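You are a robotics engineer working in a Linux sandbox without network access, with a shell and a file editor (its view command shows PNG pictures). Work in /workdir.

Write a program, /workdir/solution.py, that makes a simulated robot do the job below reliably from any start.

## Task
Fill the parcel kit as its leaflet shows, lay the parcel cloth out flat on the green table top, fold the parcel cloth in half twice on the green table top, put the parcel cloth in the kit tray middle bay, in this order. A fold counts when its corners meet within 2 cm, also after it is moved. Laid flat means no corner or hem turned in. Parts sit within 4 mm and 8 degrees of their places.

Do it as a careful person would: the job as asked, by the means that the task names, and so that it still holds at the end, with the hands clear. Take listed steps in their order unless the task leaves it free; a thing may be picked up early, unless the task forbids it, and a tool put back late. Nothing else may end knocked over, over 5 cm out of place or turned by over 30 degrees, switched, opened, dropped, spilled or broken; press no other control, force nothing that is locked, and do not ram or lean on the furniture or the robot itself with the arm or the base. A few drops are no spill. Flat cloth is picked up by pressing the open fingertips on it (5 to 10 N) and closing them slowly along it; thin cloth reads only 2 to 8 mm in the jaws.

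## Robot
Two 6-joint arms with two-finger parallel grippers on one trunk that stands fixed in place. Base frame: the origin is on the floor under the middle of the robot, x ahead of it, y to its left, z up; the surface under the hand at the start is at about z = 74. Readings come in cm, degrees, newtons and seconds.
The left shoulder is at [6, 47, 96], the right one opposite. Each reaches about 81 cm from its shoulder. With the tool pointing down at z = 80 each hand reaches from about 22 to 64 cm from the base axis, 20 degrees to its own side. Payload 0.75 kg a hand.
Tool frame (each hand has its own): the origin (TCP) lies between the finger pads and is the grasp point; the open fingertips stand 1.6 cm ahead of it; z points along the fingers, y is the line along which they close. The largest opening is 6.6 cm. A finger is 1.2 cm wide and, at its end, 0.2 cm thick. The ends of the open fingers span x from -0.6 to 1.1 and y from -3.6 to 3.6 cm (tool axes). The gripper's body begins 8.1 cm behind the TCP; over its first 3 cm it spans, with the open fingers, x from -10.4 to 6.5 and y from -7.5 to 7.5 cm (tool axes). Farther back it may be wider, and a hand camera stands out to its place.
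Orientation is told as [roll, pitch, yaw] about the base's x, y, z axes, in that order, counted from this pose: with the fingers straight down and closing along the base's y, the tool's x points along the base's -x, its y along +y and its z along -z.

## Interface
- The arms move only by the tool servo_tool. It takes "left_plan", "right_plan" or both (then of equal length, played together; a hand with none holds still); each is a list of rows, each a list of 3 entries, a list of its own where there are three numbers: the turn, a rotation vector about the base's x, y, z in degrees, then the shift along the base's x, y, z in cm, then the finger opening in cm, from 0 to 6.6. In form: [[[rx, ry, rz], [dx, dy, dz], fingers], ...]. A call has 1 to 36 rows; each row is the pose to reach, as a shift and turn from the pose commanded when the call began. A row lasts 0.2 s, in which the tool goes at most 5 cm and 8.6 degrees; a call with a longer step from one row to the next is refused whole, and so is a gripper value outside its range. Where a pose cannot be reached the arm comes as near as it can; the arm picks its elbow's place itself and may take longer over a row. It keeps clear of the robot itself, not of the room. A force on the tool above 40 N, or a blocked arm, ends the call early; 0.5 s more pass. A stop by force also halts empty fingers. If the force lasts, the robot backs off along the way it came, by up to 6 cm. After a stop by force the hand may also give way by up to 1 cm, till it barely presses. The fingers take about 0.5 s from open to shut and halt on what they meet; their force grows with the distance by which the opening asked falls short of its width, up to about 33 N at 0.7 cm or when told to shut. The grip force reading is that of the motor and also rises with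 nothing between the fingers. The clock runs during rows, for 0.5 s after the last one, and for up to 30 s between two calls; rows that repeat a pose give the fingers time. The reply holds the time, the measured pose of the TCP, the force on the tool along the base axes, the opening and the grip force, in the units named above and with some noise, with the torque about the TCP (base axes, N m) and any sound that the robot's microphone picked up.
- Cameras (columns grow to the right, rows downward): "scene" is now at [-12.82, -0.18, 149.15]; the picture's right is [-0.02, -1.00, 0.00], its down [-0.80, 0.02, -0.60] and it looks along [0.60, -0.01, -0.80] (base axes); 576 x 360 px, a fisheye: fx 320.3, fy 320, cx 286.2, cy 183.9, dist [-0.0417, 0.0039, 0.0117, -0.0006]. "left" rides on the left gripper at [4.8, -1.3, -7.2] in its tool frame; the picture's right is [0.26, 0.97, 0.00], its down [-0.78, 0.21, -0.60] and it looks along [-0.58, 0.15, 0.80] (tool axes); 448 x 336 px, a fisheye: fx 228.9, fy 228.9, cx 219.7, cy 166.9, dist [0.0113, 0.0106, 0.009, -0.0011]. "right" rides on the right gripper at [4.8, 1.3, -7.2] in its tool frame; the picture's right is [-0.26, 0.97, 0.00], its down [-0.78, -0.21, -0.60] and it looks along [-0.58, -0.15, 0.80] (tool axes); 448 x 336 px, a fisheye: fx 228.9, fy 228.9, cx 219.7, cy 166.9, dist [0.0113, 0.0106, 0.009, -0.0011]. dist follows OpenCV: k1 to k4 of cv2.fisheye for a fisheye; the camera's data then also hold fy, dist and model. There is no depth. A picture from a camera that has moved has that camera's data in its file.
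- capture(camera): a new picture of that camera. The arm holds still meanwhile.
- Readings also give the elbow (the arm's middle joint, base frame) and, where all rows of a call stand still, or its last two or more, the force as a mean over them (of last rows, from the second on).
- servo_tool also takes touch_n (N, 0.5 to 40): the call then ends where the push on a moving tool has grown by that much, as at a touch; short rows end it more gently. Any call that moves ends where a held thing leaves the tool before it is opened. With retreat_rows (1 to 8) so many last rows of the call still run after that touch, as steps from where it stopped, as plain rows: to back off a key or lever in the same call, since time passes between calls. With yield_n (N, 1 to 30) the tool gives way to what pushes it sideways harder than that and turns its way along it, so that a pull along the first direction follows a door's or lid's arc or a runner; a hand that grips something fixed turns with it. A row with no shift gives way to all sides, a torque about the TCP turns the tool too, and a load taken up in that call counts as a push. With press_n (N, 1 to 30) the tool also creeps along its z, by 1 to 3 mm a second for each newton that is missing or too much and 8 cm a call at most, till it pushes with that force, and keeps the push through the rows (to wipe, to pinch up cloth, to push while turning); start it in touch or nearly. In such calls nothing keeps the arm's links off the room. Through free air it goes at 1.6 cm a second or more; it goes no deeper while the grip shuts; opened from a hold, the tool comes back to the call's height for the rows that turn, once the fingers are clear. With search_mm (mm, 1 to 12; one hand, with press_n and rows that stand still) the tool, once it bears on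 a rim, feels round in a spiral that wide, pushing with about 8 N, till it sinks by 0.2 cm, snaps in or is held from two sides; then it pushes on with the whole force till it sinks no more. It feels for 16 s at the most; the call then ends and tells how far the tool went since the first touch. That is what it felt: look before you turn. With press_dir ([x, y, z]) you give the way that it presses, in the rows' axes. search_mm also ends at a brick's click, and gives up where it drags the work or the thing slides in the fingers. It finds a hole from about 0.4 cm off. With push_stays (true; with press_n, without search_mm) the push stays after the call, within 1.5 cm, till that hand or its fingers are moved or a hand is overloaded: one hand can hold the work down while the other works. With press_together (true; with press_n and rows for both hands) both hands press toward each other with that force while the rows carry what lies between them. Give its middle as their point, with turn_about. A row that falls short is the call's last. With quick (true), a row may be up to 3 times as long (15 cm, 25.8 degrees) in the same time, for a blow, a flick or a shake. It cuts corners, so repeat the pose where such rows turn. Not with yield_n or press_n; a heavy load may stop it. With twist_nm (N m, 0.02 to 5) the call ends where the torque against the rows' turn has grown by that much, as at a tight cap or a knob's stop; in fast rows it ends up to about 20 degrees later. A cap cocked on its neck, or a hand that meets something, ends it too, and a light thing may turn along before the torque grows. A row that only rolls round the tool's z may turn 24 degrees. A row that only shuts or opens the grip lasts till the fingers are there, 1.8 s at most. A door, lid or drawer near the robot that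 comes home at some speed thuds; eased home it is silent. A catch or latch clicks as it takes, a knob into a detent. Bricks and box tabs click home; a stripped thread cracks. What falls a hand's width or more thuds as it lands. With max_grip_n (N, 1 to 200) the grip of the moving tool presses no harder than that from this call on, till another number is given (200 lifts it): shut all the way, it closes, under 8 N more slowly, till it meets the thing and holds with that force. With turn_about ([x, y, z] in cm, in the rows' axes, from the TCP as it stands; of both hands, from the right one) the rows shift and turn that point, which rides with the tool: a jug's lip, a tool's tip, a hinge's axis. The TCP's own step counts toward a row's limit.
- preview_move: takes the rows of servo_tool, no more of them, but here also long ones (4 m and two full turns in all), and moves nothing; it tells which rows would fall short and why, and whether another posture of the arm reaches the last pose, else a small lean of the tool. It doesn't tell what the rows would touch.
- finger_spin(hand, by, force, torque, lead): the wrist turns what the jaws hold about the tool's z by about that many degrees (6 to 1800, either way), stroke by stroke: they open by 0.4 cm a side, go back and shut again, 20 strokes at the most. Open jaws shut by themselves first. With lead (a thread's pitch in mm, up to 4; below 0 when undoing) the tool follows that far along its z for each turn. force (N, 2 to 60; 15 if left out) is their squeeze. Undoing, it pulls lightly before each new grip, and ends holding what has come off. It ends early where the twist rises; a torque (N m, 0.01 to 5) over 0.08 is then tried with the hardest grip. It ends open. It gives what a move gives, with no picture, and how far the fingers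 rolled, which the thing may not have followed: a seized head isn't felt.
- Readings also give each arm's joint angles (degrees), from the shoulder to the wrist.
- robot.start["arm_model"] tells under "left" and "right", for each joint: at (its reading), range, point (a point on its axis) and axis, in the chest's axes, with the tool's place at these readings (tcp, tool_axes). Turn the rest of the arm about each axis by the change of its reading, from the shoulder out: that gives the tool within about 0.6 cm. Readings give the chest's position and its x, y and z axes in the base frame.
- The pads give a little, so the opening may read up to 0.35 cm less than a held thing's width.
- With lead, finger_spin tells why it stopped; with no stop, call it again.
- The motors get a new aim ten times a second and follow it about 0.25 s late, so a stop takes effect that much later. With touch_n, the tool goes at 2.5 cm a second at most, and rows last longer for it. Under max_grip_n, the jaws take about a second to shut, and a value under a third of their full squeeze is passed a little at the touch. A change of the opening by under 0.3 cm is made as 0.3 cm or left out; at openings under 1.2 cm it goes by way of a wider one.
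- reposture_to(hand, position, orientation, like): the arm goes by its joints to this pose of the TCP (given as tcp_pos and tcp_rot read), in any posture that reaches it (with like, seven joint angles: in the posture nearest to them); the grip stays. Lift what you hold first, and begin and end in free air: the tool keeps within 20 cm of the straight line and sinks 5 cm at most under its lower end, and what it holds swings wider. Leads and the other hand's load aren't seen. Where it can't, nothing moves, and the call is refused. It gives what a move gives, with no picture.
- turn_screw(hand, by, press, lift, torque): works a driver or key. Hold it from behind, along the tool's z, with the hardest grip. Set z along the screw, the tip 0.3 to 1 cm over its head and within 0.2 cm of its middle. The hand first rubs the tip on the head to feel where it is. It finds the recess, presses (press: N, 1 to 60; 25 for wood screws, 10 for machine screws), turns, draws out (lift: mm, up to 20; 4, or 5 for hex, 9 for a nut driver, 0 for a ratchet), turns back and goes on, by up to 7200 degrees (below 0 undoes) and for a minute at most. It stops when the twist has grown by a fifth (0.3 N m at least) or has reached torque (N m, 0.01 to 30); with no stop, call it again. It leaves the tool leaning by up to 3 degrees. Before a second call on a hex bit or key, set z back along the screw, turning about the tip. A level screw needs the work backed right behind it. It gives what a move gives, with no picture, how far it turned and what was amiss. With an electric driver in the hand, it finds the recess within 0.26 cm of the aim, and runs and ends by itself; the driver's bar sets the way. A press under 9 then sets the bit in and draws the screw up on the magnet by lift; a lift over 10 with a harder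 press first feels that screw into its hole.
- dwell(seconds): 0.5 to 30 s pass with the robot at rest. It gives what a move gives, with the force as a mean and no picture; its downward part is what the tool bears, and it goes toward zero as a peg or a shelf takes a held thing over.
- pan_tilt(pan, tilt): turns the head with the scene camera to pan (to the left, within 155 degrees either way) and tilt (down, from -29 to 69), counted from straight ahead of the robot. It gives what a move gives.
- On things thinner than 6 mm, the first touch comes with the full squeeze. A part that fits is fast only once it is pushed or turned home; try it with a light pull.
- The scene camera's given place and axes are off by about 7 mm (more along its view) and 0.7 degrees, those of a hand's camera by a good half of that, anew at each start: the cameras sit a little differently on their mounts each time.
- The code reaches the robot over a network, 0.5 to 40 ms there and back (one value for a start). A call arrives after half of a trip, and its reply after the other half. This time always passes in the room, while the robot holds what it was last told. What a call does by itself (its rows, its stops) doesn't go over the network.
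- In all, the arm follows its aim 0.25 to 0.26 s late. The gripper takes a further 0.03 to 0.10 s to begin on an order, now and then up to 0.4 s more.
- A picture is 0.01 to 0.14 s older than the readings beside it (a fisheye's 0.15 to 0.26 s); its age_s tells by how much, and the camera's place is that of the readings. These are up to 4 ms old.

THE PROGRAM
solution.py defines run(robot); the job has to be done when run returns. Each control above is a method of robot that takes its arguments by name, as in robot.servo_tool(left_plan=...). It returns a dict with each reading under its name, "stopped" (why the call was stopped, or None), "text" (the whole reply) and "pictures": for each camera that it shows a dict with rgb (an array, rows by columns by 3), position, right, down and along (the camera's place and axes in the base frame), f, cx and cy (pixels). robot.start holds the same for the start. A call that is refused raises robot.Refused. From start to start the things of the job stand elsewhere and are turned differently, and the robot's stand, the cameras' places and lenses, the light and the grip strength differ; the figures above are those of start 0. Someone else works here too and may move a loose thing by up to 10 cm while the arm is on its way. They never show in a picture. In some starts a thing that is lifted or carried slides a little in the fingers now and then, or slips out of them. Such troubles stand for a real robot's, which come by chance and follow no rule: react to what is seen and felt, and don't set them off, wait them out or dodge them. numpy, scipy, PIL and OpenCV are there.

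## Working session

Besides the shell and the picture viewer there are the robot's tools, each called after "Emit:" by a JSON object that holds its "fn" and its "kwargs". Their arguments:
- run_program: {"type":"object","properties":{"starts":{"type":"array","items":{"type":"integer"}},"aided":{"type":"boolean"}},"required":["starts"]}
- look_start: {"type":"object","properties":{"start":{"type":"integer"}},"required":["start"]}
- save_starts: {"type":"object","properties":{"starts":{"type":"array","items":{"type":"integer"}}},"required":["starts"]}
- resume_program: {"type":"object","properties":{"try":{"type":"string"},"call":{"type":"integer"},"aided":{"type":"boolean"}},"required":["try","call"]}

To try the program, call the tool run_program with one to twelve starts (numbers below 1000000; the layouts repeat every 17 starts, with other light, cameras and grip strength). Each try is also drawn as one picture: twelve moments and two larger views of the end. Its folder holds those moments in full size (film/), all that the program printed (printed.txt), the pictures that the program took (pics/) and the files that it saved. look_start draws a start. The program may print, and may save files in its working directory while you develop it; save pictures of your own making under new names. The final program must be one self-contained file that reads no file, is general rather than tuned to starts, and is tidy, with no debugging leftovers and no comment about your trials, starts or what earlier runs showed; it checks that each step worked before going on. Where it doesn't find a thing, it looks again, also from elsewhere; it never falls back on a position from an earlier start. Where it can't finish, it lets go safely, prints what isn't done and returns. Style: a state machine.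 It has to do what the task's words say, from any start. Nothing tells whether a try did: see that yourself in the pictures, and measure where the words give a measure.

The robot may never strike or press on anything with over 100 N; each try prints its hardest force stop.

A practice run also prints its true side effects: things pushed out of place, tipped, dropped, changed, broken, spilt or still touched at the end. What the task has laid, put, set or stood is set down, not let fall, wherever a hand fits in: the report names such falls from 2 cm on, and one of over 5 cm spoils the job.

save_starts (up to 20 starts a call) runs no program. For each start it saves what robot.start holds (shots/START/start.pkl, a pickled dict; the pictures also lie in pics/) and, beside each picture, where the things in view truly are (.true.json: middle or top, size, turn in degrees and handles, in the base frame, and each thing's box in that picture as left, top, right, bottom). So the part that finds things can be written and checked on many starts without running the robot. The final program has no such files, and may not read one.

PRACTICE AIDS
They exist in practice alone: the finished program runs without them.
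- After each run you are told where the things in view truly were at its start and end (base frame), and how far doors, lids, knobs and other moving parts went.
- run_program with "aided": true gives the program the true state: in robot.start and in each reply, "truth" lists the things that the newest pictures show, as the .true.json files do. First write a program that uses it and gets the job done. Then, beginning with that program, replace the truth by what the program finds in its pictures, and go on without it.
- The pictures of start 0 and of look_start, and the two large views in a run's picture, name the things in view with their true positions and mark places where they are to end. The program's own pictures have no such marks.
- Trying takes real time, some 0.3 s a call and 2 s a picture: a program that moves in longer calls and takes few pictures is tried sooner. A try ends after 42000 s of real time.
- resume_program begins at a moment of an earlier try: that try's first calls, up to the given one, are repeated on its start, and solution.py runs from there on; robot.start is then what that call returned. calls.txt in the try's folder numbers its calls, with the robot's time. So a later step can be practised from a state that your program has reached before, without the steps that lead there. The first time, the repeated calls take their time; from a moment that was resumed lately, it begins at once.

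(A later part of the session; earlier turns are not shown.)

```bash
cd /workdir && cat dev/tops.py dev/cv.py dev/m.py; cat src/e_outline.py
```

```text
# usage: tops.py run starts scale [max]  -> rows of top views
import sys,glob; sys.path.insert(0,'/workdir/dev')
from cam import *
run,starts,scale=sys.argv[1],eval(sys.argv[2]),float(sys.argv[3]); n=int(sys.argv[4]) if len(sys.argv)>4 else 6
ims=[];names=[]
for s in starts:
    fs=sorted(glob.glob(f'/workdir/runs/{run}_start{s}/dbg/*_top.jpg'))[:n]
    for k in range(n):
        ims.append(np.array(Image.open(fs[k]).convert('RGB')) if k<len(fs) else np.zeros((390,390,3),np.uint8)); names.append('%d %s'%(s,fs[k].split('/')[-1][:4]) if k<len(fs) else '')
mont(ims,n,'/workdir/pics/a.png',scale,names)
# helpers to look at kept cloth views offline
import sys,glob,pickle; sys.path.insert(0,'/workdir/dev')
import dbg; dbg.ECHO[0]=True
from lib import *
from cam import mont
def load(f):
    d=pickle.load(open(f,'rb')); v=View.__new__(View); v.__dict__.update(rgb=d['rgb'],lens=d['lens'],frame=d['frame'],hidden=d['hidden'],reference=d['reference'],maps=None,floor=0.0); v.d=d
    t=next((t for t in d['truth'] if t['name']=='parcel cloth'),None); v.C=apply(d['bias'],np.array(t['own_corners'])) if t else None; v.name=f.split('/')[-3][-9:]+' '+f.split('/')[-1][4:-4]; return v
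def views(run,pat): return [load(f) for f in sorted(glob.glob(f'/workdir/runs/{run}/keep/view*_{pat}.pkl'))]
def ortho(v,c,half=22,step=.1,h=.1,mark=True):
    g=np.arange(half,-half,-step); P=on_table(mesh(g+c[0],g+c[1]),h).reshape(len(g),len(g),3)
    m=v.pixel(P).astype(np.float32); im=cv2.remap(v.rgb,m[...,0],m[...,1],cv2.INTER_LINEAR)
    if mark and v.C is not None:
        for k,p in enumerate(v.C):
            p=v.eye+(p-v.eye)*(TABLE+h-v.eye[2])/(p[2]-v.eye[2]); u=(int((c[1]+half-p[1])/step),int((c[0]+half-p[0])/step)); cv2.circle(im,u,3,(255,0,0),-1); cv2.putText(im,str(k),(u[0]+4,u[1]-4),0,.5,(255,0,0),1)
    return im
def masked(vs,leaf):
    for v in vs:
        for p in LEAFLET.pieces(): v.hide(apply(leaf,p),2)
        for p in TRAY.pieces(): v.hide(apply(v.d['tray'],p),2)
    return vs
def show(o,vs,c,H=27,marks=()):
    st=H/195; g=np.arange(H,-H,-st); P=on_table(mesh(g+c[0],g+c[1]),.15).reshape(len(g),len(g),3); acc=0;w=0
    for v in vs:
        k=v.sees(P)*(1/norm(P-v.eye))**8; acc=acc+k[...,None]*ortho(v,c,H,st,.15,False); w=w+k
    im=np.ascontiguousarray(np.uint8(acc/(w[...,None]+1e-40))[:390,:390]); U=lambda p:(int(round((c[1]+H-p[1])/st)),int(round((c[0]+H-p[0])/st)))
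    for p,s in zip(o.rim,o.sure): cv2.circle(im,U(p),0,(0,0,255) if s else (255,0,255))
    if getattr(vs[0],'C',None) is not None:
        for p in vs[0].C: cv2.circle(im,U(p),3,(255,0,0),-1)
    for k in o.corners()[:6]:
        cv2.line(im,U(k.point),U(k.point+2.3*turn(2,k.inward)[:,0]),(0,255,255),1); cv2.putText(im,'%d'%(100*k.score),U(k.point+(1,0,0)),0,.45,(255,255,0),1)
    for p in marks: cv2.drawMarker(im,U(p),(255,255,255),0,8)
    return im
# usage: m.py run cols scale pattern...   montage of dbg pictures
import sys,glob; sys.path.insert(0,'/workdir/dev')
from cam import *
run,cols,scale=sys.argv[1],int(sys.argv[2]),float(sys.argv[3])
fs=[f for p in sys.argv[4:] for f in sorted(glob.glob(f'/workdir/runs/{run}/{p}' if '/' in p else f'/workdir/runs/{run}/dbg/*{p}*'))]
mont([np.array(Image.open(f).convert('RGB')) for f in fs],cols,'/workdir/pics/a.png',scale,[f.split('/')[-3][-8:]+' '+f.split('/')[-1] for f in fs]);print(len(fs))
# ---------------------------------------------------------------- seeing the cloth

LONG, SHORT = 41.5, 29.1


class Corner:
    """A tip of the cloth's outline, the heading into the cloth there, and how like a free corner it is."""

    def __init__(self, point, inward, score):
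        self.point, self.inward, self.score = on_table(point), inward, score


class Outline:
    """What some views show of the cloth on the table, or of its part about a spot."""

    STEP = 0.2

    def __init__(self, views, front, spot=None):
        low, high = ((0, -48), (front + 58, 40)) if spot is None else (spot[:2] - 10, spot[:2] + 10)
        chart = self.chart = Chart((max(low[0], front + 0.3), low[1]), high, self.STEP)
        total, weights = 0, 1e-6
        for view in views:
            values, seen = chart.draw(view, view.covered(), TABLE + 0.15)
            weight = seen * (view.lens[0] / norm(on_table(chart.xy) - view.eye)) ** 2 * (4 - 3 * values)
            total, weights = total + weight * values, weights + weight
        self.values, self.seen = np.float32(total / weights), np.uint8(weights > 1e-3)
        if low[0] < front + 0.3 and len(self.values) > 8:
            self.values[:7] = np.minimum(self.values[:7], cv2.dilate(self.values[7:8], np.ones((1, 9))))
        self.mask = largest(cv2.morphologyEx(np.uint8(self.values > 0.5), cv2.MORPH_OPEN, np.ones((3, 3))), 3)
        self.area = self.mask.sum() * self.STEP ** 2
        if self.area < (25 if spot is None else 5):
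            raise Retry("the cloth is not in view")
        cells = cv2.findContours(np.uint8(self.mask), cv2.RETR_EXTERNAL, cv2.CHAIN_APPROX_NONE)[0][0][:, 0, ::-1]
        rim = chart.place(np.vstack([cells, cells[:1]]))
        arcs = np.r_[0, np.cumsum(norm(np.diff(rim, axis=0)))]
        rim = np.stack([np.interp(np.arange(0, arcs[-1], self.STEP), arcs, column) for column in rim.T], -1)
        self.rim = sum(np.roll(rim, k, 0) for k in (-1, 0, 1)) / 3
        self.sure = self.at(cv2.erode(self.seen, np.ones((5, 5)), borderValue=0), self.rim) > 0
        self.middle = on_table(chart.xy[self.mask].mean(0))

    def at(self, image, points):
        return sample(image, self.chart.cell(points)[..., ::-1])

    def corners(self):
        """The tips of the outline, the likeliest corners first."""
        rim, count = self.rim, len(self.rim)
        sides, bows, straights, gaps = [], [], [], []
        for sense in (1, -1):
            arcs = rim[(np.arange(count)[:, None] + sense * np.arange(4, 50)) % count]
            side = unit(arcs[:, 12:17].mean(1) - arcs[:, :3].mean(1))
            across = side[:, ::-1] * (1, -1)
            offsets = np.abs(((arcs - arcs[:, :3].mean(1)[:, None]) * across[:, None]).sum(-1))
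            sides.append(side)
            bows.append(offsets[:, :18].max(1))
            straights.append(np.cumprod(offsets < 0.3 + 0.015 * np.arange(46), 1).mean(1))
            gaps.append(((rim - arcs[:, :3].mean(1)) * across).sum(-1))
        angles = np.degrees(np.arccos(np.clip((sides[0] * sides[1]).sum(-1), -1, 1)))
        inward = unit(sides[0] + sides[1])
        scores = (np.exp(-0.5 * ((angles - 88) / 16) ** 2) / (1 + (np.hypot(*bows) / 0.45) ** 2)
                  / (1 + (np.hypot(*gaps) / 0.35) ** 2) * (0.3 + 0.7 * np.sqrt(straights[0] * straights[1])))
        scores = np.maximum(scores * (0.12 + 0.88 * self.sure), 0.04 * (1 - angles / 160))
        scores *= self.at(np.uint8(self.mask), rim + 1.5 * inward) > 0
        corners = []
        while scores.max() > 0.005:
            k = scores.argmax()
            corners.append(Corner(rim[k] - 0.15 * inward[k], heading(inward[k]), scores[k]))
            scores[norm(rim - rim[k]) < 3] = 0
        return corners

    def border(self, a, b, shares, reach):
        """How far the border lies to the right of the line from a to b, at these shares of it; nan where unseen."""
        steps = np.linspace(-reach, reach, 81)
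        points = (a + shares[:, None] * (b - a))[:, None] + steps[:, None] * np.cross(unit(b - a), Z)
        values = self.at(self.values, points)
        inside = np.minimum.accumulate(np.maximum.accumulate(values[:, ::-1], 1)[:, ::-1], 1)
        known = (self.at(self.seen, points) > 0).all(1) & (inside[:, 0] > 0.9) & (inside[:, -1] < 0.1)
        return np.where(known, reach * (2 * inside.mean(1) - 1), np.nan)

    def tip(self, corner, one, other, span, reach):
        """Where the two edges meet that leave about this corner in these directions; None if they are not seen."""
        shares = np.linspace(0.1, 1, 28)
        for reach in (reach, 0.7):
            moves = []
            for along, inward in ((one, other), (other, one)):
                ends = (corner, corner + span * along)
                line = (*ends, shares) if np.cross(along, inward)[2] > 0 else (*ends[::-1], 1 - shares)
                moves.append(straight(shares, self.border(*line, reach))[0] * inward)
            corner = corner - sum(moves)
            if np.isnan(corner).any():
                return None
        return corner

    def hem(self, a, b):
        """The share of the straight way from a to b that runs along the rim."""
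        return (norm(np.linspace(a, b, 25)[:, None, :2] - self.rim).min(1) < 1.2).mean()

    def quad(self):
        """The corners, anticlockwise, at which the outline's four straight sides meet."""
        corners = on_table(cv2.boxPoints(cv2.minAreaRect(np.float32(self.rim))))
        corners = corners[np.argsort(heading(corners - corners.mean(0)))]
        shares = np.linspace(0.12, 0.88, 30)
        for reach in (2.0, 0.8):
            lines = []
            for a, b in zip(corners, np.roll(corners, -1, 0)):
                ends = straight(shares, self.border(a, b, shares, reach))
                a, b = np.array([a, b]) + np.nan_to_num(ends)[:, None] * np.cross(unit(b - a), Z)
                lines.append(np.cross([*a[:2], 1], [*b[:2], 1]))
            meets = np.cross(np.roll(lines, 1, 0), lines)
            corners = on_table(meets[:, :2] / meets[:, 2:])
        return corners

    def fault(self, size, over, under, flat):
        """What keeps the outline from being a rectangle of this size, within these margins; None if nothing."""
        quad = self.quad()
        sides = norm(np.roll(quad, -1, 0) - quad)
        misses = sides - np.tile(sorted(size, reverse=bool(sides[0] > sides[1])), 2)
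        polygon = np.float32(quad[:, :2])
        depths = np.array([cv2.pointPolygonTest(polygon, point, True) for point in self.rim[self.sure].tolist()])
        clear = norm(self.rim[self.sure][:, None] - polygon).min(1) > 4
        sharp = [corner.point for corner in self.corners() if corner.score > 0.06]
        tips = [min((norm(point - corner) for point in sharp), default=np.inf) for corner in quad]
        log('shape', sides, 'area', self.area / np.prod(size), cv2.contourArea(polygon) / np.prod(size), 'depths', depths.min(), depths[clear].max(), 'tips', tips, 'sure', self.sure.mean())  # DBG
        if misses.max() > over or misses.min() < -under:
            return f"it measures {sides[::2].mean():.1f} by {sides[1::2].mean():.1f} cm"
        if max(-depths.min(), depths[clear].max()) > (1.6 if flat else 2.5):
            return "a side is not straight"
        if flat and max(tips) > 1.8:
            return "a corner is turned in"
        if flat and cv2.contourArea(polygon) < 0.945 * np.prod(size):
            return "it is wrinkled"
        return None


def straight(shares, values):
    """The values at shares 0 and 1 of a straight line through the known values, outliers left aside."""
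    known = np.isfinite(values)
    if known.sum() < 4:
        return np.full(2, np.nan)
    factors, values = np.stack([1 - shares, shares], -1)[known], values[known]
    ends = np.full(2, np.median(values))
    for scale in (0.6, 0.3, 0.2, 0.2):
        weights = 1 / (1 + ((values - factors @ ends) / scale) ** 2)
        ends = np.linalg.solve(factors.T * weights @ factors + 0.02 * np.array([[1, -1], [-1, 1]]), factors.T @ (weights * values))
    return ends
```

```bash
cd /workdir && python3 dev/rounds.py 017 "[69,70,71,72,73,74]" | cut -c1-260; python3 dev/tops.py 017 "[63,64,65,66]" 0.75 6
```

```text
== 69
 -> [89] open 0.29  03 14 12 14 01 13 32 22 z 0.0 0.0 0.0 0.0 minx 40.5
 c0@5.7/05 c2@1.1/54 w0.21/0.23 span 41.9 s-1 len 23 -> [128] open 0.57  03 36 12 40 01 20 32 27 z 1.1 1.0 0.5 0.0 minx 28.8
 c0@2.4/16 c3@0.2/49 w0.36/0.21 span 34.7 s+1 len 26 -> [162] open 0.72  03 39 12 32 01 15 32 29 z 0.6 0.0 0.0 0.0 minx 23.2
 c0@0.8/06 c3@0.2/69 w0.42/0.18 span 34.9 s+1 len 26 -> [190] open 0.77  03 38 12 36 01 18 32 29 z 0.4 0.0 0.0 0.1 minx 24.8
 c1@0.2/58 c2@0.4/68 w0.21/0.23 span 36.2 s-1 len 26 -> [221] open 0.94  03 38 12 41 01 24 32 29 z 0.0 0.0 0.0 0.2 minx 23.6
 w0.94/0.86 -> [249] open 0.58  03 41 12 41 01 4 32 5 z 1.4 0.1 0.3 0.1 minx 25.1
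== 70
 -> [91] open 0.31  03 19 12 16 01 15 32 19 z 0.0 0.0 0.0 0.2 minx 37.5
 c0@0.5/09 c3@0.2/60 w0.30/0.12 span 16.5 s+1 len 24 !the hands cannot carry the cloth that way -> [119] open 0.36  03 22 12 14 01 20 32 25 z 0.1 0.0 0.3 0.0 minx 25.1
 c0@0.6/15 c3@0.2/18 w0.38/0.23 span 22.1 s+1 len 24 -> [154] open 0.60  03 28 12 21 01 29 32 30 z 0.0 3.1 0.0 0.1 minx 19.3
 c2@0.1/72 c3@0.1/55 w0.28/0.17 span 26.8 s-1 len 38 -> [192] open 0.68  03 26 12 29 01 29 32 27 z 1.1 0.6 0.4 0.0 minx 19.1
 FETCH w0.23 -> [217] open 0.67  03 24 12 33 01 29 32 25 z 0.9 0.6 0.3 0.7 minx 19.2
 c1@0.5/69 c0@0.8/80 w0.25/0.25 span 23.8 s+1 len 34 -> [253] open 0.74  03 33 12 27 01 26 32 28 z 0.0 0.0 0.1 0.0 minx 20.7
== 71
 -> [89] open 0.35  03 24 12 15 01 14 32 27 z 0.0 0.0 0.0 0.0 minx 36.4
 c0@4.6/08 c3@0.1/53 w0.00/0.25 w0.00 w0.31 span 24.8 s+1 len 24 -> [140] open 0.65  03 25 12 31 01 20 32 30 z 0.0 2.0 0.0 0.1 minx 20.6
 c3@0.1/61 c2@0.1/65 w0.22/0.22 span 25.7 s+1 len 36 -> [172] open 0.76  03 32 12 31 01 29 32 29 z 0.2 0.0 0.4 0.0 minx 19.7
 c2@0.2/64 c1@0.1/52 w0.27/0.18 span 39.4 s+1 len 26 -> [213] open 0.96  03 42 12 41 01 27 32 29 z 0.0 0.0 0.0 0.0 minx 18.9
 w0.22/0.22 -> [241] open 0.50  03 42 12 41 01 1 32 1 z 0.0 0.2 0.1 0.4 minx 27.4
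 w0.29/0.43 -> [280] open 0.28  03 4 12 4 01 2 32 2 z 1.4 0.7 0.0 0.0 minx 27.6
== 72
 -> [88] open 0.32  03 17 12 18 01 12 32 24 z 0.0 0.0 0.0 0.1 minx 43.6
 FETCH w0.20 -> [112] open 0.65  03 38 12 31 01 15 32 29 z 0.6 0.0 0.0 0.1 minx 26.1
 c0@0.3/08 c3@0.2/43 w0.24/0.24 span 33.0 s+1 len 26 -> [140] open 0.89  03 39 12 41 01 24 32 26 z 1.1 0.0 0.0 0.7 minx 23.4
 c0@0.6/22 c3@0.4/67 w0.24/0.20 span 35.3 s+1 len 26 -> [168] open 0.97  03 39 12 42 01 27 32 29 z 1.0 0.0 0.0 0.0 minx 23.7
 w0.31/0.24 -> [196] open 0.52  03 41 12 42 01 3 32 7 z 1.1 0.0 0.3 0.2 minx 28.0
 w0.24 -> [224] open 0.35  03 6 12 24 01 25 32 7 z 1.4 0.0 0.0 0.3 minx 22.0
== 73
 -> [97] open 0.27  03 16 12 17 01 12 32 20 z 0.0 1.7 0.0 0.0 minx 37.4
 c0@5.8/04 c3@0.2/59 w0.23/0.25 span 16.1 s+1 len 26 !the hands cannot carry the cloth that way -> [125] open 0.26  03 15 12 24 01 16 32 11 z 0.6 0.0 0.0 0.0 minx 25.4
 c1@0.2/42 c2@4.5/25 w0.20/0.23 span 37.8 s-1 len 26 -> [171] open 0.74  03 33 12 41 01 28 32 13 z 0.4 0.0 0.1 0.0 minx 22.3
 c0@0.4/75 c3@6.1/03 w0.21/0.27 span 31.0 s+1 len 26 -> [208] open 0.89  03 34 12 36 01 29 32 18 z 0.7 0.0 0.0 0.4 minx 19.2
 c1@0.1/90 c2@5.3/02 w0.17/0.21 span 32.4 s-1 len 30 -> [244] open 0.86  03 33 12 34 01 28 32 20 z 0.6 1.2 0.0 0.4 minx 20.3
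 c0@1.2/12 c3@5.3/30 w0.18/0.25 span 34.6 s+1 len 26 -> [279] open 0.79  03 33 12 29 01 27 32 20 z 0.5 2.4 0.6 0.0 minx 20.8
== 74
 -> [87] open 0.30  03 17 12 13 01 13 32 24 z 0.0 0.1 0.0 0.0 minx 40.7
 c0@5.4/04 c3@0.3/49 w0.00/0.18 w0.00 w0.42 span 34.1 s+1 len 26 -> [148] open 0.73  03 40 12 39 01 11 32 30 z 0.0 0.0 0.0 0.0 minx 21.0
 c2@0.2/61 c3@0.3/58 w0.26/0.18 span 27.3 s-1 len 38 -> [185] open 0.74  03 31 12 31 01 29 32 29 z 0.0 0.0 0.4 0.1 minx 20.8
 c0@0.3/45 c3@0.4/79 w0.21/0.21 span 25.9 s+1 len 26 -> [216] open 0.79  03 31 12 39 01 27 32 23 z 0.0 0.0 0.0 0.0 minx 24.0
 FETCH w0.34 -> [234] open 0.75  03 25 12 40 01 29 32 22 z 0.0 0.0 0.0 0.6 minx 23.4
 FETCH w0.23 -> [252] open 0.53  03 26 12 31 01 29 32 7 z 0.0 0.0 2.1 0.0 minx 23.5
```

View /workdir/pics/a.png

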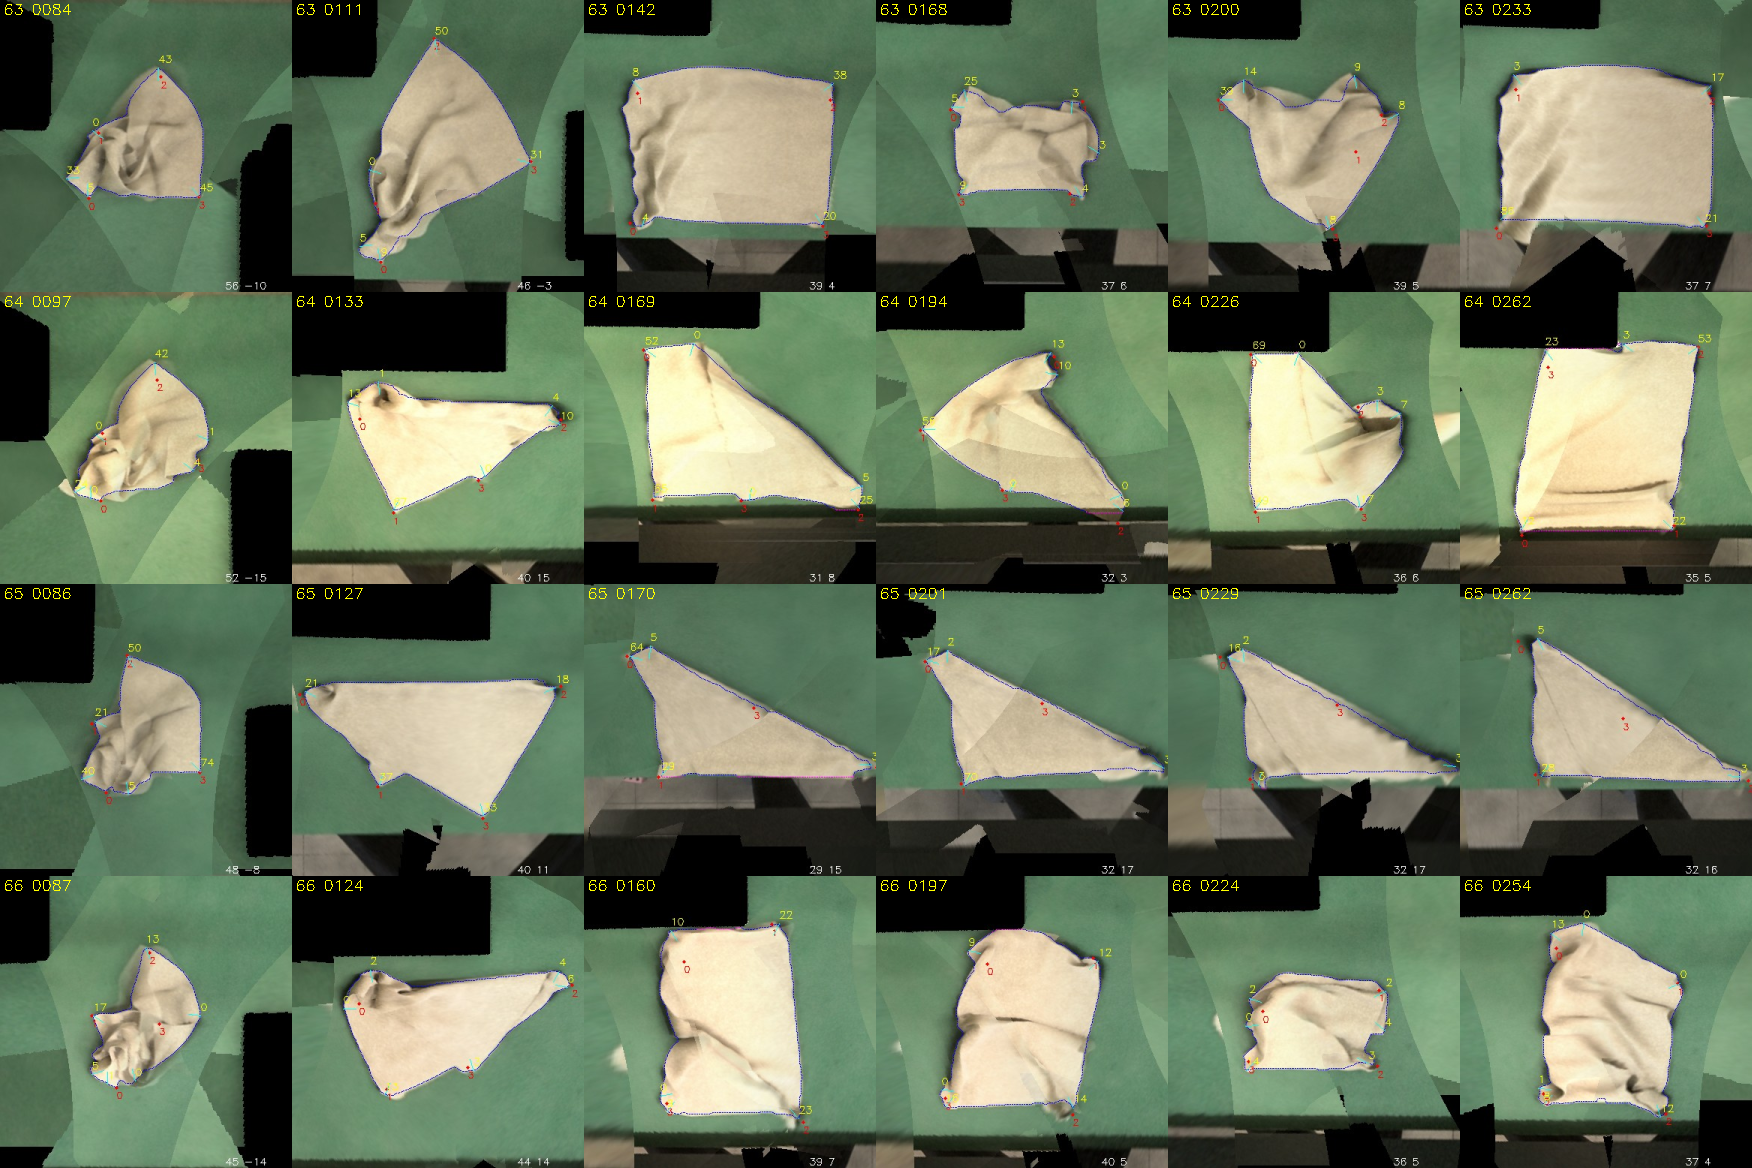

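```bash
cd /workdir && python3 dev/tops.py 017 "[67,70,73,74]" 0.75 6 && cp pics/a.png pics/b.png && python3 dev/tops.py 017 "[68,69,71,72]" 0.68 7
```

```text
(no output)
```

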